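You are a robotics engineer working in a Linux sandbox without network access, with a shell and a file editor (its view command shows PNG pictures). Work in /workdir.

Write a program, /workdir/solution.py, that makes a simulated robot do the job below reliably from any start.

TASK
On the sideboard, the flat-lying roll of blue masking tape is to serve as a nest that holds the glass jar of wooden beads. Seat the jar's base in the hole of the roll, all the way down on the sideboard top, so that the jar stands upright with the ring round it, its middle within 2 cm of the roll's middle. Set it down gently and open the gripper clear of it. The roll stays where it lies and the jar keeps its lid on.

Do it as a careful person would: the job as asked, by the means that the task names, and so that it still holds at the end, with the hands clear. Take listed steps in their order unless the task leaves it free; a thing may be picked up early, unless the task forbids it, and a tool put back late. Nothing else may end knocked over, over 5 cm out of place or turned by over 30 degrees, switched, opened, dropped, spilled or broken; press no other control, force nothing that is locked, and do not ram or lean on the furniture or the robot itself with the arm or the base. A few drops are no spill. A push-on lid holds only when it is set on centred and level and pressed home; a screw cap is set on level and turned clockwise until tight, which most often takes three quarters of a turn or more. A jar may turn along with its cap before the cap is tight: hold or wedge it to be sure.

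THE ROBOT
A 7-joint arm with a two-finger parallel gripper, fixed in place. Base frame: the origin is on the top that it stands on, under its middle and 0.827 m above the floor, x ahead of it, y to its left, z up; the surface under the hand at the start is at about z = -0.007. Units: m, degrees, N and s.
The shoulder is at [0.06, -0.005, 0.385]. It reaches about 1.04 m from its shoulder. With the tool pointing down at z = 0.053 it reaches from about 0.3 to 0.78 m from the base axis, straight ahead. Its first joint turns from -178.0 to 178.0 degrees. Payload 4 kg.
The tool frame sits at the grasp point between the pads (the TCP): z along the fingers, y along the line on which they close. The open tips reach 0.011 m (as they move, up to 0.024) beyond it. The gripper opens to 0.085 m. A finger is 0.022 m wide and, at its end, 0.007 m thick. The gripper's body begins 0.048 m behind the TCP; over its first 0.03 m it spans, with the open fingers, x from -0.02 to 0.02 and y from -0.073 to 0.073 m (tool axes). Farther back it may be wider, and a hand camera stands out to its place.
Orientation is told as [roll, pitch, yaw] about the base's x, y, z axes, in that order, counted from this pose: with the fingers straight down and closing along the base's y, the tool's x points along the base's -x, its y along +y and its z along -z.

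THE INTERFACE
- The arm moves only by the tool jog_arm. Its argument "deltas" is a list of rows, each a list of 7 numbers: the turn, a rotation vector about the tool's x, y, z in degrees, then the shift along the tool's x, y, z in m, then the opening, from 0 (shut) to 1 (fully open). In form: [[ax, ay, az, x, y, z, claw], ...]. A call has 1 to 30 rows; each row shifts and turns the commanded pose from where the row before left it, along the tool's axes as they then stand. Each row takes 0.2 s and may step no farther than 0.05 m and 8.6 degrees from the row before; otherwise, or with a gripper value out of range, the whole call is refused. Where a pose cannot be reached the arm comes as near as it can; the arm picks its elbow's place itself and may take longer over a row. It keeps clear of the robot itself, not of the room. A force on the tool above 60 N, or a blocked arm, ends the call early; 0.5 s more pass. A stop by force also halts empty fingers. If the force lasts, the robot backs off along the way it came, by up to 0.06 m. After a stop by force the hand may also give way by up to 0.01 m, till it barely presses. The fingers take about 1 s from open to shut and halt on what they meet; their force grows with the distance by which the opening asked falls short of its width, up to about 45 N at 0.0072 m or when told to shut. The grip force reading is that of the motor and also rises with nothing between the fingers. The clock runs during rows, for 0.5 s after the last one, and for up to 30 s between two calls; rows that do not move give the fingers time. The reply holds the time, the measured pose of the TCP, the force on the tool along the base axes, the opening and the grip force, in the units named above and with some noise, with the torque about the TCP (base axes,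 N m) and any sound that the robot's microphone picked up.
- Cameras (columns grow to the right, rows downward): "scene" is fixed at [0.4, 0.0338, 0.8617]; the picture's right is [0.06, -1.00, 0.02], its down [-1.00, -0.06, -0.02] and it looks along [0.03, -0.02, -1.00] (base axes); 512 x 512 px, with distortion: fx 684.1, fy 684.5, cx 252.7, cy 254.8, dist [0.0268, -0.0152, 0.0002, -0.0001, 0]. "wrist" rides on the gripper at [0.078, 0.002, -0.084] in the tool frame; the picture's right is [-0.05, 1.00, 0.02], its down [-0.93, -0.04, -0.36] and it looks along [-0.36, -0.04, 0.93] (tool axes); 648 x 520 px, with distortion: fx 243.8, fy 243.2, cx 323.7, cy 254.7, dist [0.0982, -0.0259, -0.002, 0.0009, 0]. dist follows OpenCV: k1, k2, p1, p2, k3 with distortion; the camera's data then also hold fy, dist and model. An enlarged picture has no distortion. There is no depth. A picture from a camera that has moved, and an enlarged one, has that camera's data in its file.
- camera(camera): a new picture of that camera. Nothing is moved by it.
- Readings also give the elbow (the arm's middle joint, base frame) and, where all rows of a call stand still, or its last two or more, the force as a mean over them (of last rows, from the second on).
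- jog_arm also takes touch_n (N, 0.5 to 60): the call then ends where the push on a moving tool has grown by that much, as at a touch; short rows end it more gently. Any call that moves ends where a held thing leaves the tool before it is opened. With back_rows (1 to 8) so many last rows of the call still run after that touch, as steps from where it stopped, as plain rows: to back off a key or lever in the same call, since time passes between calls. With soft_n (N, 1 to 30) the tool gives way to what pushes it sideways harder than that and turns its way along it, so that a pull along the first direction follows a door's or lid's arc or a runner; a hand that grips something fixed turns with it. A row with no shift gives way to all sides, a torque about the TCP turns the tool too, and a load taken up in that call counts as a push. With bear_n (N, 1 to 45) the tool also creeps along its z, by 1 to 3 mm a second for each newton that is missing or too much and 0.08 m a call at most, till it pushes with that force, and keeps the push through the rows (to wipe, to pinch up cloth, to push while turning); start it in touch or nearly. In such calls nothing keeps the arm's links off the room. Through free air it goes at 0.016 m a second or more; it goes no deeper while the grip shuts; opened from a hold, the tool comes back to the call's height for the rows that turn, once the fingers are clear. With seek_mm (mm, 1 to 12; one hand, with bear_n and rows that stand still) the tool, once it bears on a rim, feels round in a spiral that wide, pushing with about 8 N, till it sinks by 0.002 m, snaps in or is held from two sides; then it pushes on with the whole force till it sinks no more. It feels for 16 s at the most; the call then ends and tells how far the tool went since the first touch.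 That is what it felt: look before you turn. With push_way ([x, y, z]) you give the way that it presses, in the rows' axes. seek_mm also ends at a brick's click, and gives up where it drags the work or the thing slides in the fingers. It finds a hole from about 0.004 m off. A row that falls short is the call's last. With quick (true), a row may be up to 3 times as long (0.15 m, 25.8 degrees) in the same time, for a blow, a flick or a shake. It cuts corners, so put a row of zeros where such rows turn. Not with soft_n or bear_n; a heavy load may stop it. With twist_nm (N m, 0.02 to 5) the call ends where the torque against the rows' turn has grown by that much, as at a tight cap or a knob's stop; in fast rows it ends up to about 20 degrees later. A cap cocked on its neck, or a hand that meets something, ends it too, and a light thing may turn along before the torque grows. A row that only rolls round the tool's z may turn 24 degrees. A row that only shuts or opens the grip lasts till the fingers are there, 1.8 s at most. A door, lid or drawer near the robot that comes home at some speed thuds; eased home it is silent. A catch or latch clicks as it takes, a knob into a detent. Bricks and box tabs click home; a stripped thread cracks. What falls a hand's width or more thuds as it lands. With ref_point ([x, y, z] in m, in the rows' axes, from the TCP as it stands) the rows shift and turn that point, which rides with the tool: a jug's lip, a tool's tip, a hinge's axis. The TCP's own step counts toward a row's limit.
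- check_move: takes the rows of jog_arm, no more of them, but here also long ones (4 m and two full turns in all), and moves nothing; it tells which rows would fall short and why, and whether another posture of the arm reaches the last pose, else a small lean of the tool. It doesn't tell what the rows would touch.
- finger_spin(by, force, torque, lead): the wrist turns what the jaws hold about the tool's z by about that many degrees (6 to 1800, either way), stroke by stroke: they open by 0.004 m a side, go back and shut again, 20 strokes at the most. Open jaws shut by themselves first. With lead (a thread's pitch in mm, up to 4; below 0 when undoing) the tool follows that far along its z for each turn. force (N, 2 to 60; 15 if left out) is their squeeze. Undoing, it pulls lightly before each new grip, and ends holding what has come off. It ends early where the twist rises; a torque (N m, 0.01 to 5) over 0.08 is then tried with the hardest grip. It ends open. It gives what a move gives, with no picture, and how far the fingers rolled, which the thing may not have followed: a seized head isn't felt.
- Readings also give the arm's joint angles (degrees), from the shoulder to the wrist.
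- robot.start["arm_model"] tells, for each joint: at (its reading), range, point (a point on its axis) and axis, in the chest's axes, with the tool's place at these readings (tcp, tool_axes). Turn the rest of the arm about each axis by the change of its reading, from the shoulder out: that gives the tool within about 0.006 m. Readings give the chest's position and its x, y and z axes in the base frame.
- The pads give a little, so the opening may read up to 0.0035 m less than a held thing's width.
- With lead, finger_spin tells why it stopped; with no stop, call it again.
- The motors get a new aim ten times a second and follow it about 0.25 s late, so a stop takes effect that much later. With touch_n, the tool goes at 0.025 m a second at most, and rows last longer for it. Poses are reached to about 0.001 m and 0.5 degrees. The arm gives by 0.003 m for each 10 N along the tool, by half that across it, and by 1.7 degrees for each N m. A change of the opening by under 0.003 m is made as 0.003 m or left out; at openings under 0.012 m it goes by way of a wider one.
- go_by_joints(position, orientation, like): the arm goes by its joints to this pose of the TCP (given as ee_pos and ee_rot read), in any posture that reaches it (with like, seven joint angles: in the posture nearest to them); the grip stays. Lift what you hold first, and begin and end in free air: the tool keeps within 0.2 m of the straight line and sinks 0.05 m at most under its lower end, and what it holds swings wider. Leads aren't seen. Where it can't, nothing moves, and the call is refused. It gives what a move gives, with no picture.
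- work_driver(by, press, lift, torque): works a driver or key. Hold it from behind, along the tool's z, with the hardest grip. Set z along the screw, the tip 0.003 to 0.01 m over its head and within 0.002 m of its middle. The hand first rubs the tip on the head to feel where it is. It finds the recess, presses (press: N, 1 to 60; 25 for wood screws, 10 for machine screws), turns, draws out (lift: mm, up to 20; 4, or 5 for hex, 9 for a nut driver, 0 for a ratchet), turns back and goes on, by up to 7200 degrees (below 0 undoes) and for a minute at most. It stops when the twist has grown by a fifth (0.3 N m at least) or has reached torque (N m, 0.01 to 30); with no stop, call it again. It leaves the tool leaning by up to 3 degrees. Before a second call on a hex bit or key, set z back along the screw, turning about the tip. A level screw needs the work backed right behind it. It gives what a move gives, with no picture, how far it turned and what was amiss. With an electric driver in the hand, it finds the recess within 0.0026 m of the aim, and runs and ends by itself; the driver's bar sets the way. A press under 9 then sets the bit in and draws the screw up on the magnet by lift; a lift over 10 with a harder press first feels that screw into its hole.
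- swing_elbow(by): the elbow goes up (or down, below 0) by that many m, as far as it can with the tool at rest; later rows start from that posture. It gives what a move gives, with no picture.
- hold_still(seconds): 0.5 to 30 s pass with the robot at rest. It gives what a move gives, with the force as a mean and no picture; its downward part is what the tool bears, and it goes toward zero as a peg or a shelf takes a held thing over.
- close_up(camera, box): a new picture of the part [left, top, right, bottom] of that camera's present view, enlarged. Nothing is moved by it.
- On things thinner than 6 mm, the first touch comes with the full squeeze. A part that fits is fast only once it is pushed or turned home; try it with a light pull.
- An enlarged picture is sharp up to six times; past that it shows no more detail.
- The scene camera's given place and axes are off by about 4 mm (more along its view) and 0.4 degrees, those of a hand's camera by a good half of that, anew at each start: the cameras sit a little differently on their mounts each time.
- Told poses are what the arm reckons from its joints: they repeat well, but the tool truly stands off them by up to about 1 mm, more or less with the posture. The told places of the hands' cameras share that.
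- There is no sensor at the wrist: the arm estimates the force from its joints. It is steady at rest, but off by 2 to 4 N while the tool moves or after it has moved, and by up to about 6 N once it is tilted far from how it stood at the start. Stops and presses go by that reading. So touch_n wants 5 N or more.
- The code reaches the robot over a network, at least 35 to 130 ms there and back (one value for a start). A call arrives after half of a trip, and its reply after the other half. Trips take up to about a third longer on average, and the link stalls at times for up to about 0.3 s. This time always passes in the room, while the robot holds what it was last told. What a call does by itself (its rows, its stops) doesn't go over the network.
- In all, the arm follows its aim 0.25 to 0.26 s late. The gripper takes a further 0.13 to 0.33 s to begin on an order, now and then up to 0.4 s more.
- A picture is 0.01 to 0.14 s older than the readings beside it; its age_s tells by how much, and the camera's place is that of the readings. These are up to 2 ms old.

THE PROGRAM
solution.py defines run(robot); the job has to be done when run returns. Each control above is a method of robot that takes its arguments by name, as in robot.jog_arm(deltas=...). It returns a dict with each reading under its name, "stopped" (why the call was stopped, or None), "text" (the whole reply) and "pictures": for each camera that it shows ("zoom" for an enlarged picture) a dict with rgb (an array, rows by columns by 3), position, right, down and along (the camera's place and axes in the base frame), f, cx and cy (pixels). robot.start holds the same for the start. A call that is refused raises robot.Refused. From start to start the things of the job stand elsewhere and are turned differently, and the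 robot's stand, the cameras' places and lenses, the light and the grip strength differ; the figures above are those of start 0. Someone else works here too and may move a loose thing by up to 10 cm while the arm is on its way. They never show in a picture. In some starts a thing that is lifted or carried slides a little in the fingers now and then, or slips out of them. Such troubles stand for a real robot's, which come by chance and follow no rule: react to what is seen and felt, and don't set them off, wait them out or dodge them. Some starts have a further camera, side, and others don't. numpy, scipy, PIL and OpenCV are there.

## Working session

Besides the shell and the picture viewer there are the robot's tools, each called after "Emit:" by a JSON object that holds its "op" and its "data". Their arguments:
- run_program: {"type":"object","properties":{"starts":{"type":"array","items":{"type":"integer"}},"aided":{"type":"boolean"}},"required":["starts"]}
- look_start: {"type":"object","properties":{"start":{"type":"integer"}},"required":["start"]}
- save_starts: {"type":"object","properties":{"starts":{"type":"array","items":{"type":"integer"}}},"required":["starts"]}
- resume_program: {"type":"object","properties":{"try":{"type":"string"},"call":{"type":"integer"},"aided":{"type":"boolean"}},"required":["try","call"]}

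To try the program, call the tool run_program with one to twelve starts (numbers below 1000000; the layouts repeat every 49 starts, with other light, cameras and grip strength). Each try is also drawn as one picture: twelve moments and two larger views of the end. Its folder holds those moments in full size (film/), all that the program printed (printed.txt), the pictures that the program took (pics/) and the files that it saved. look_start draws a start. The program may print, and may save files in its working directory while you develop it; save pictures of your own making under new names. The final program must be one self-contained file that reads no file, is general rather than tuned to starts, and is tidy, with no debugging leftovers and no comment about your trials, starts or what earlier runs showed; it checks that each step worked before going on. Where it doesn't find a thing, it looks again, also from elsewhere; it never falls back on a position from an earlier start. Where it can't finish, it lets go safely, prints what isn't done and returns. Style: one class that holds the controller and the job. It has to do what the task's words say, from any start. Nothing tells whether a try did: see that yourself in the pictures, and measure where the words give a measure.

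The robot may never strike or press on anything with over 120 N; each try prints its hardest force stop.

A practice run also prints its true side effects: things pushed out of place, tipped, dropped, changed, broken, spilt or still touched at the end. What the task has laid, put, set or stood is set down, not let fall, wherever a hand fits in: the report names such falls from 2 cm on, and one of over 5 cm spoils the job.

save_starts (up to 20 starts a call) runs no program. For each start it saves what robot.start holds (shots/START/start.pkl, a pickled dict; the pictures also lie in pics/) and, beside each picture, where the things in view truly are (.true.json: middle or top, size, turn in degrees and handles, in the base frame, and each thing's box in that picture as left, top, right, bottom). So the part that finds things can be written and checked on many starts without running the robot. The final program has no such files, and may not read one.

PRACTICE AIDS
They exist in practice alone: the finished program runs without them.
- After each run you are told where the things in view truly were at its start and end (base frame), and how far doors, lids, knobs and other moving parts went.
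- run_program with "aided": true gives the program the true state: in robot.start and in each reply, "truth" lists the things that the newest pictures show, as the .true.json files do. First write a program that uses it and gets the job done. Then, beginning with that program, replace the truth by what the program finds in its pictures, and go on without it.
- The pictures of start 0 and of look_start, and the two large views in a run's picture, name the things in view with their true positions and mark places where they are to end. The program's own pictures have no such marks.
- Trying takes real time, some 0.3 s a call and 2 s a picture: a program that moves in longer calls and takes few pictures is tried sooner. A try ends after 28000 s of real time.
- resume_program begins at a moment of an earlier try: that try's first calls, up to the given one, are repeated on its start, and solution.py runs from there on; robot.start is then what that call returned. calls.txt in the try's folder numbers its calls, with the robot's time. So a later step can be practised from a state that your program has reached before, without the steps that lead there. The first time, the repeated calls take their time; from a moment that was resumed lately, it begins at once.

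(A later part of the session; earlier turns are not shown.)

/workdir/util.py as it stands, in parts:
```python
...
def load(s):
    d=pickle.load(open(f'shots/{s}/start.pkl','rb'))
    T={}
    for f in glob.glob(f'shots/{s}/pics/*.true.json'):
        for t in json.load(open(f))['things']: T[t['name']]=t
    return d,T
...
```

```bash
cd /workdir && ls runs/026_start40 runs/026_start40/film; for s in 40 41 42; do echo "== $s"; cut -c1-46 runs/026_start$s/calls.txt | awk '{printf "%s | ", $0} END {print ""}' | sed -e 's/{"deltas[^|]*//g' -e 's/{"position[^|]*//g' | cut -c1-4500; done
```

```text
runs/026_start40:
calls.txt
film
film.png
pics
printed.txt
solution.py

runs/026_start40/film:
00_0s.png
01_12s.png
02_13s.png
03_32s.png
04_43s.png
05_58s.png
06_66s.png
07_79s.png
08_90s.png
09_100s.png
10_107s.png
11_118s.png
== 40
1 1.3 s jog_arm | 2 4.8 s go_by_joints | 3 4.9 s camera | 4 6.0 s go_by_joints | 5 6.1 s camera | 6 12.1 s go_by_joints | 7 12.2 s camera | 8 13.2 s go_by_joints | 9 13.3 s camera | 10 13.4 s camera | 11 13.5 s camera | 12 16.6 s go_by_joints | 13 16.6 s camera | 14 17.9 s go_by_joints | 15 17.9 s camera | 16 23.3 s go_by_joints | 17 23.3 s camera | 18 24.5 s go_by_joints | 19 24.5 s camera | 20 25.6 s go_by_joints | 21 25.6 s camera | 22 26.9 s go_by_joints | 23 26.9 s camera | 24 32.2 s go_by_joints | 25 32.3 s camera | 26 33.5 s go_by_joints | 27 33.5 s camera | 28 36.2 s go_by_joints | 29 36.2 s camera | 30 37.7 s go_by_joints | 31 37.7 s camera | 32 43.1 s go_by_joints | 33 43.2 s camera | 34 44.6 s go_by_joints | 35 44.7 s camera | 36 51.8 s go_by_joints | 37 55.1 s go_by_joints | 38 58.4 s go_by_joints | 39 58.4 s check_move | 40 58.4 s camera | 41 62.3 s jog_arm | 42 62.3 s camera | 43 66.2 s jog_arm | 44 66.2 s camera | 45 68.6 s jog_arm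 | 46 68.6 s camera | 47 71.0 s jog_arm | 48 71.1 s camera | 49 73.4 s jog_arm | 50 73.5 s camera | 51 74.0 s check_move | 52 74.1 s camera | 53 75.6 s jog_arm | 54 75.7 s camera | 55 78.0 s jog_arm | 56 78.0 s camera | 57 79.4 s jog_arm | 58 79.5 s camera | 59 81.2 s jog_arm | 60 81.2 s camera | 61 82.4 s jog_arm | 62 82.4 s camera | 63 83.5 s jog_arm | 64 83.6 s camera | 65 84.8 s jog_arm | 66 84.9 s camera | 67 86.0 s jog_arm | 68 86.1 s camera | 69 87.2 s jog_arm | 70 87.2 s camera | 71 88.4 s jog_arm | 72 88.4 s camera | 73 89.5 s jog_arm | 74 90.3 s jog_arm | 75 94.2 s jog_arm | 76 94.2 s camera | 77 96.0 s jog_arm | 78 97.9 s jog_arm | 79 100.2 s jog_arm | 80 100.3 s camera | 81 100.4 s camera | 82 100.4 s camera | 83 103.5 s go_by_joints | 84 106.7 s go_by_joints | 85 109.8 s go_by_joints | 86 109.9 s camera | 87 111.0 s go_by_joints | 88 111.1 s camera | 89 116.4 s go_by_joints | 90 116.4 s camera | 91 117.6 s go_by_joints | 92 117.6 s camera | 
== 41
1 1.8 s jog_arm | 2 3.5 s jog_arm | 3 7.3 s go_by_joints | 4 7.3 s camera | 5 8.4 s go_by_joints | 6 8.5 s camera | 7 13.8 s go_by_joints | 8 13.8 s camera | 9 15.0 s go_by_joints | 10 15.0 s camera | 11 15.1 s camera | 12 15.2 s camera | 13 20.3 s go_by_joints | 14 20.3 s camera | 15 21.8 s go_by_joints | 16 21.8 s camera | 17 27.1 s go_by_joints | 18 27.2 s camera | 19 28.6 s go_by_joints | 20 28.7 s camera | 21 35.5 s go_by_joints | 22 38.6 s go_by_joints | 23 41.7 s go_by_joints | 24 41.7 s check_move | 25 41.8 s camera | 26 45.7 s jog_arm | 27 45.7 s camera | 28 49.6 s jog_arm | 29 49.7 s camera | 30 52.0 s jog_arm | 31 52.0 s camera | 32 54.4 s jog_arm | 33 54.4 s camera | 34 56.3 s jog_arm | 35 56.3 s camera | 36 57.2 s check_move | 37 57.2 s camera | 38 58.8 s jog_arm | 39 58.9 s camera | 40 61.2 s jog_arm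 | 41 61.3 s camera | 42 62.2 s jog_arm | 43 62.3 s camera | 44 63.6 s jog_arm | 45 63.6 s camera | 46 65.0 s jog_arm | 47 65.0 s camera | 48 66.7 s jog_arm | 49 68.7 s jog_arm | 50 70.6 s jog_arm | 51 70.7 s camera | 52 70.7 s camera | 53 70.8 s camera | 54 74.0 s go_by_joints | 55 77.1 s go_by_joints | 56 80.2 s go_by_joints | 57 80.3 s camera | 58 81.4 s go_by_joints | 59 81.5 s camera | 60 86.7 s go_by_joints | 61 86.8 s camera | 62 87.9 s go_by_joints | 63 88.0 s camera | 64 88.1 s camera | 65 88.1 s camera | 66 89.9 s go_by_joints | 67 89.9 s camera | 68 91.1 s go_by_joints | 69 91.2 s camera | 70 96.5 s go_by_joints | 71 96.6 s camera | 72 97.8 s go_by_joints | 73 97.9 s camera | 74 105.0 s go_by_joints | 75 108.0 s go_by_joints | 76 111.0 s go_by_joints | 77 111.1 s check_move | 78 111.1 s camera | 79 115.0 s jog_arm | 80 115.0 s camera | 81 118.9 s jog_arm | 82 119.0 s camera | 83 121.3 s jog_arm | 84 121.3 s camera | 85 123.6 s jog_arm | 86 123.7 s camera | 87 125.5 s jog_arm | 88 125.6 s camera | 89 126.4 s check_move | 90 126.5 s camera | 91 128.0 s jog_arm | 92 128.0 s camera | 93 129.2 s jog_arm | 94 129.2 s camera | 95 130.3 s jog_arm | 96 130.4 s camera | 97 131.5 s jog_arm | 98 131.6 s camera | 99 132.7 s jog_arm | 100 132.7 s camera | 101 134.0 s jog_arm | 102 134.1 s camera | 103 135.2 s jog_arm | 104 135.3 s camera | 105 136.2 s jog_arm | 106 137.1 s jog_arm | 107 140.7 s jog_arm | 108 140.7 s camera | 109 142.4 s jog_arm | 110 144.4 s jog_arm | 111 146.8 s jog_arm | 112 146.9 s camera | 113 146.9 s camera | 114 147.0 s camera | 115 150.2 s go_by_joints | 116 153.4 s go_by_joints | 117 156.7 s go_by_joints | 118 156.7 s camera | 119 157.9 s go_by_joints | 120 157.9 s camera | 121 163.2 s go_by_joints | 122 163.3 s camera | 123 164.4 s go_by_joints | 124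 164.5 s camera | 
== 42
1 2.2 s jog_arm | 2 14.1 s go_by_joints | 3 14.1 s camera | 4 15.2 s go_by_joints | 5 15.3 s camera | 6 20.5 s go_by_joints | 7 20.6 s camera | 8 21.7 s go_by_joints | 9 21.7 s camera | 10 21.8 s camera | 11 25.6 s go_by_joints | 12 27.8 s go_by_joints | 13 27.9 s camera | 14 29.3 s go_by_joints | 15 29.4 s camera | 16 34.7 s go_by_joints | 17 34.8 s camera | 18 36.2 s go_by_joints | 19 36.2 s camera | 20 43.5 s go_by_joints | 21 46.9 s go_by_joints | 22 50.1 s go_by_joints | 23 50.1 s check_move | 24 50.2 s camera | 25 54.3 s jog_arm | 26 54.3 s camera | 27 58.4 s jog_arm | 28 58.5 s camera | 29 60.8 s jog_arm | 30 60.8 s camera | 31 63.1 s jog_arm | 32 63.2 s camera | 33 65.2 s jog_arm | 34 65.3 s camera | 35 65.8 s check_move | 36 65.9 s camera | 37 67.4 s jog_arm | 38 67.5 s camera | 39 69.8 s jog_arm | 40 69.8 s camera | 41 71.8 s jog_arm | 42 71.8 s camera | 43 72.7 s jog_arm | 44 72.8 s camera | 45 75.1 s jog_arm | 46 75.1 s camera | 47 76.3 s jog_arm | 48 76.4 s camera | 49 77.7 s jog_arm | 50 77.7 s camera | 51 78.9 s jog_arm | 52 78.9 s camera | 53 80.0 s jog_arm | 54 80.1 s camera | 55 81.0 s check_move | 56 81.0 s camera | 57 82.0 s jog_arm | 58 82.0 s camera | 59 83.1 s jog_arm | 60 83.2 s camera | 61 84.3 s jog_arm | 62 84.3 s camera | 63 85.3 s jog_arm | 64 85.3 s camera | 65 86.4 s jog_arm | 66 86.5 s camera | 67 87.7 s jog_arm | 68 87.8 s camera | 69 88.7 s jog_arm | 70 88.7 s camera | 71 93.0 s jog_arm | 72 93.0 s camera | 73 95.0 s jog_arm | 74 96.9 s jog_arm | 75 99.2 s jog_arm | 76 99.3 s camera | 77 99.3 s camera | 78 102.5 s go_by_joints | 79 105.8 s go_by_joints | 80 109.1 s go_by_joints | 81 109.1 s camera | 82 110.2 s go_by_joints | 83 110.3 s camera | 84 115.5 s go_by_joints | 85 115.6 s camera | 86 116.7 s go_by_joints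 | 87 116.7 s camera | 88 116.8 s camera | 89 118.4 s go_by_joints | 90 118.4 s camera | 91 119.6 s go_by_joints | 92 119.6 s camera | 93 124.9 s go_by_joints | 94 125.0 s camera | 95 126.1 s go_by_joints | 96 126.2 s camera | 97 132.9 s go_by_joints | 98 136.2 s go_by_joints | 99 139.4 s go_by_joints | 100 139.4 s check_move | 101 139.5 s camera | 102 143.6 s jog_arm | 103 143.6 s camera | 104 147.7 s jog_arm | 105 147.8 s camera | 106 150.1 s jog_arm | 107 150.1 s camera | 108 152.5 s jog_arm | 109 152.5 s camera | 110 154.5 s jog_arm | 111 154.6 s camera | 112 155.3 s check_move | 113 155.4 s camera | 114 156.9 s jog_arm | 115 156.9 s camera | 116 158.0 s jog_arm | 117 158.1 s camera | 118 159.2 s jog_arm | 119 159.2 s camera | 120 160.3 s jog_arm | 121 160.3 s camera | 122 161.5 s jog_arm | 123 161.5 s camera | 124 162.7 s jog_arm | 125 162.7 s camera | 126 163.8 s jog_arm | 127 163.8 s camera | 128 164.8 s jog_arm | 129 165.5 s jog_arm | 130 169.4 s jog_arm | 131 169.4 s camera | 132 171.3 s jog_arm | 133 173.2 s jog_arm | 134 175.6 s jog_arm | 135 175.6 s camera | 136 175.7 s camera | 137 179.0 s go_by_joints | 138 182.3 s go_by_joints | 139 185.6 s go_by_joints | 140 185.6 s camera | 141 186.7 s go_by_joints | 142 186.8 s camera | 143 192.1 s go_by_joints | 144 192.1 s camera | 145 193.2 s go_by_joints | 146 193.3 s camera | 
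```

View /workdir/runs/026_start42/film.png

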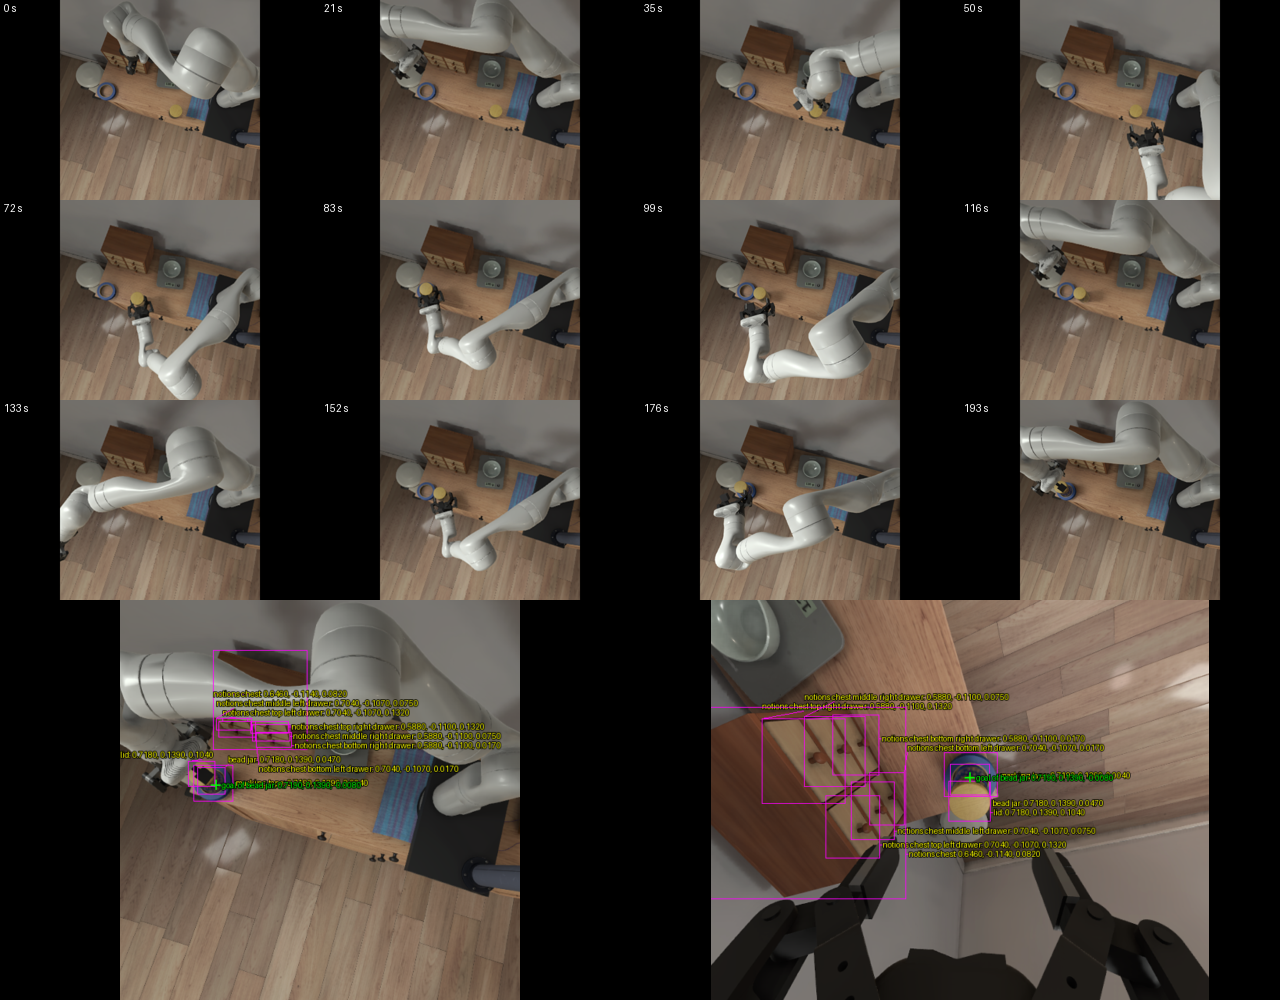

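```bash
cd /workdir && ls runs/026_start40/pics | head -40 | tr '\n' ' '; python - <<'EOF'
import glob,cv2,numpy as np
ims=[]
for d in sorted(glob.glob('runs/026_*')+glob.glob('runs/027_*')):
    f=sorted(glob.glob(d+'/pics/*wrist.png'))[-1]; im=cv2.imread(f)[60:380,170:490].copy()
    cv2.putText(im,d[-2:],(5,22),0,0.8,(0,255,255),2); ims.append(im)
ims+= [np.zeros_like(ims[0])]
cv2.imwrite('pics/final14.png',np.vstack([np.hstack(ims[i:i+5]) for i in (0,5,10)]))
fs=sorted(glob.glob('runs/026_start40/pics/*.png')); print(fs[:22])
sel=[f for f in fs if 'wrist' not in f][2:4]+[f for f in fs if 'wrist' in f][1:18:4][:4]
ims=[cv2.resize(cv2.imread(f),(520,420)) for f in sel]
for im,f in zip(ims,sel): cv2.putText(im,f.split('/')[-1],(5,22),0,0.7,(0,255,255),2)
cv2.imwrite('pics/s40.png',np.vstack([np.hstack(ims[:3]),np.hstack(ims[3:6])]))
EOF
```

```text
000_scene.json 000_scene.png 000_side.json 000_side.png 000_wrist.json 000_wrist.png 003_wrist.json 003_wrist.png 006_wrist.json 006_wrist.png 009_wrist.json 009_wrist.png 011_wrist.json 011_wrist.png 012_scene.json 012_scene.png 013_side.json 013_side.png 015_wrist.json 015_wrist.png 017_wrist.json 017_wrist.png 020_wrist.json 020_wrist.png 022_wrist.json 022_wrist.png 024_wrist.json 024_wrist.png 026_wrist.json 026_wrist.png 029_wrist.json 029_wrist.png 031_wrist.json 031_wrist.png 033_wrist.json 033_wrist.png 036_wrist.json 036_wrist.png 039_wrist.json 039_wrist.png ['runs/026_start40/pics/000_scene.png', 'runs/026_start40/pics/000_side.png', 'runs/026_start40/pics/000_wrist.png', 'runs/026_start40/pics/003_wrist.png', 'runs/026_start40/pics/006_wrist.png', 'runs/026_start40/pics/009_wrist.png', 'runs/026_start40/pics/011_wrist.png', 'runs/026_start40/pics/012_scene.png', 'runs/026_start40/pics/013_side.png', 'runs/026_start40/pics/015_wrist.png',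 'runs/026_start40/pics/017_wrist.png', 'runs/026_start40/pics/020_wrist.png', 'runs/026_start40/pics/022_wrist.png', 'runs/026_start40/pics/024_wrist.png', 'runs/026_start40/pics/026_wrist.png', 'runs/026_start40/pics/029_wrist.png', 'runs/026_start40/pics/031_wrist.png', 'runs/026_start40/pics/033_wrist.png', 'runs/026_start40/pics/036_wrist.png', 'runs/026_start40/pics/039_wrist.png', 'runs/026_start40/pics/041_wrist.png', 'runs/026_start40/pics/048_wrist.png']
```

View /workdir/pics/final14.png

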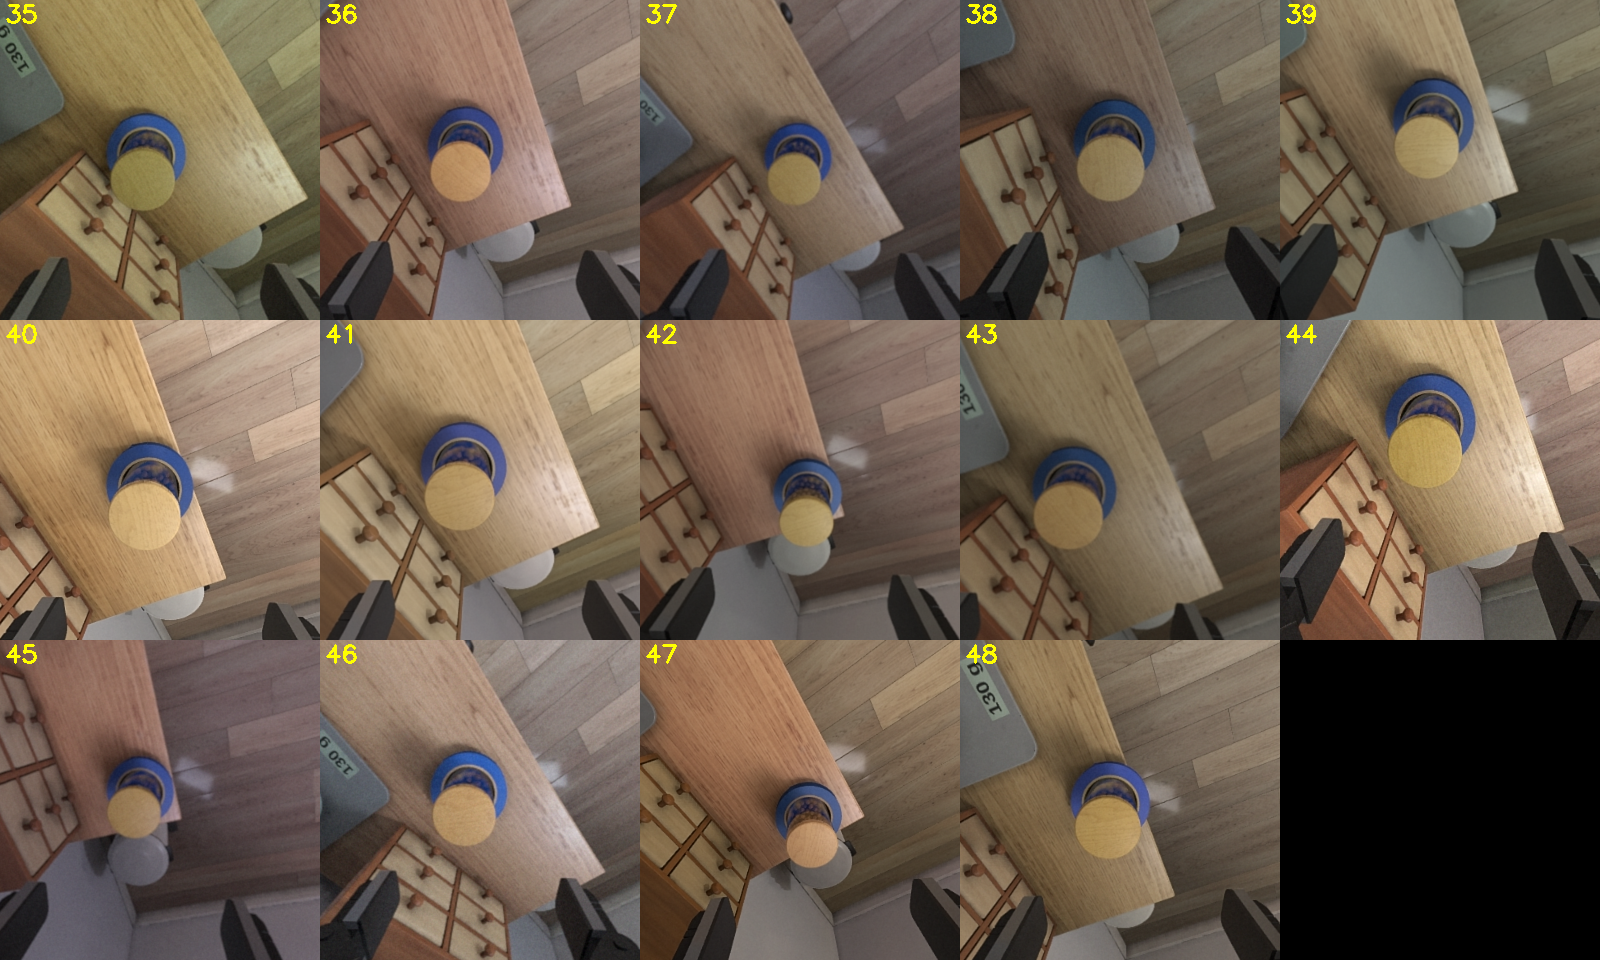

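View /workdir/pics/s40.png

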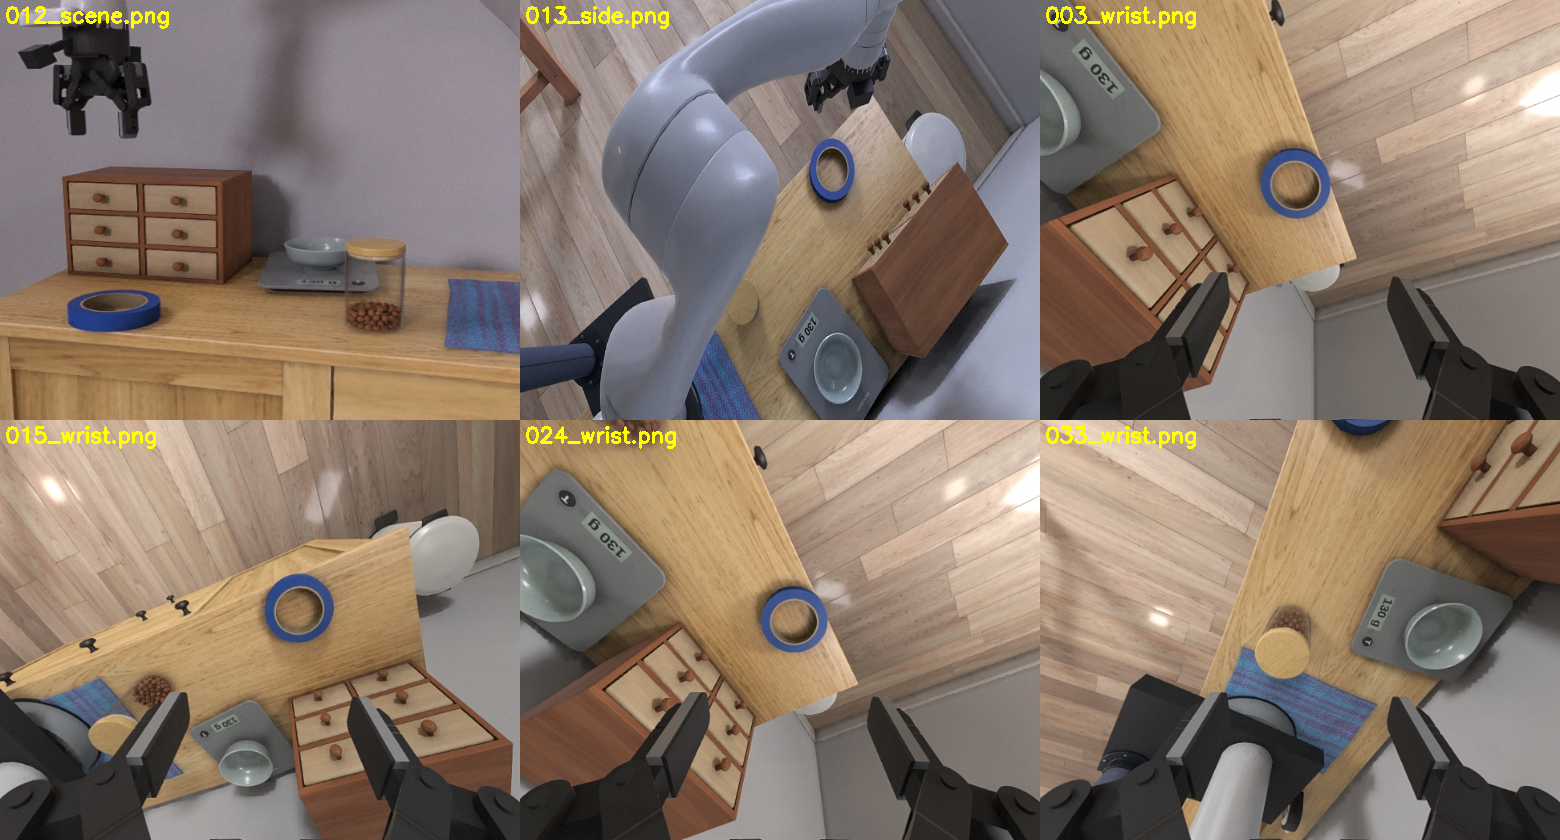

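```bash
cd /workdir && python - <<'EOF'
import glob,cv2,numpy as np,pickle
rows=[]
for s,calls in ((41,(35,45,47)),(42,(34,54,72))):
    d=f'runs/026_start{s}'
    cams=[int(l.split()[0]) for l in open(d+'/calls.txt') if l.split()[-1]=='camera']
    fs=[f for f in sorted(glob.glob(d+'/pics/*.png')) if '/000_' not in f]
    print(s,len(cams),len(fs))
    ims=[]
    for c in calls:
        im=cv2.resize(cv2.imread(fs[cams.index(c)]),(486,390)); cv2.putText(im,f'{s} call {c}',(5,22),0,0.7,(0,255,255),2); ims.append(im)
    rows.append(np.hstack(ims))
cv2.imwrite('pics/slips.png',np.vstack(rows))
# any thing moved by someone else in the logged practice runs?
n=0
for f in sorted(glob.glob('runs/02[345]*/log.pkl')+glob.glob('runs/01[4567]*/log.pkl')):
    L=pickle.load(open(f,'rb')); first={}; n+=1
    for t,r,l,T in L:
        if 'set_claw' in t: break
        for k,v in T.items():
            if k!='_est' and 'centre' in v:
                if np.linalg.norm(np.subtract(first.setdefault(k,v['centre']),v['centre']))>.004: print(f,k,first[k],v['centre']); first[k]=v['centre']
print(n,'logs checked')
EOF
cmp solution.py runs/027_start48/solution.py && echo same
```

```text
41 57 57
42 66 66
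runs/014_start0/log.pkl wound bobbin [0.653, -0.145, 0.141] [0.749, -0.068, 0.08]
runs/014_start0/log.pkl empty bobbin [0.653, -0.145, 0.08] [0.617, -0.174, 0.08]
runs/015_start32/log.pkl wound bobbin [0.447, 0.333, 0.133] [0.517, 0.42, 0.078]
runs/015_start32/log.pkl empty bobbin [0.447, 0.333, 0.078] [0.422, 0.302, 0.078]
42 logs checked
same
```

View /workdir/pics/slips.png

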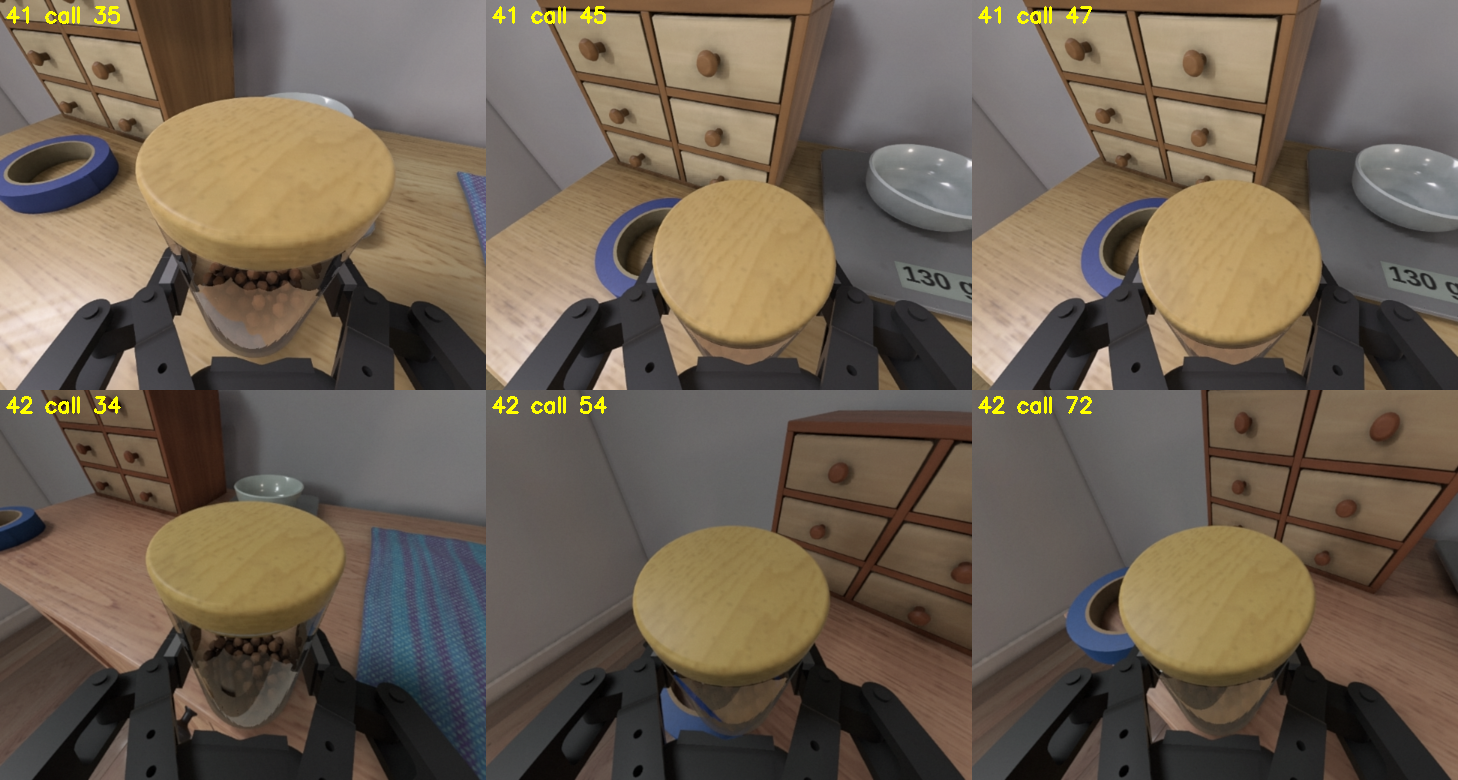

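```bash
cd /workdir && python - <<'EOF'
import glob,json
for s,calls in ((41,(35,45,47)),(42,(34,54,72))):
    d=f'runs/026_start{s}'
    cams=[int(l.split()[0]) for l in open(d+'/calls.txt') if l.split()[-1]=='camera']
    fs=[f for f in sorted(glob.glob(d+'/pics/*.json')) if '/000_' not in f]
    z=[json.load(open(fs[cams.index(c)]))['position'][2] for c in calls]
    print(s,'hand above grip height (mm): at slip',round((z[1]-z[0])*1e3),'after standing down',round((z[2]-z[0])*1e3))
EOF
```

```text
41 hand above grip height (mm): at slip 39 after standing down 39
42 hand above grip height (mm): at slip 42 after standing down 11
```

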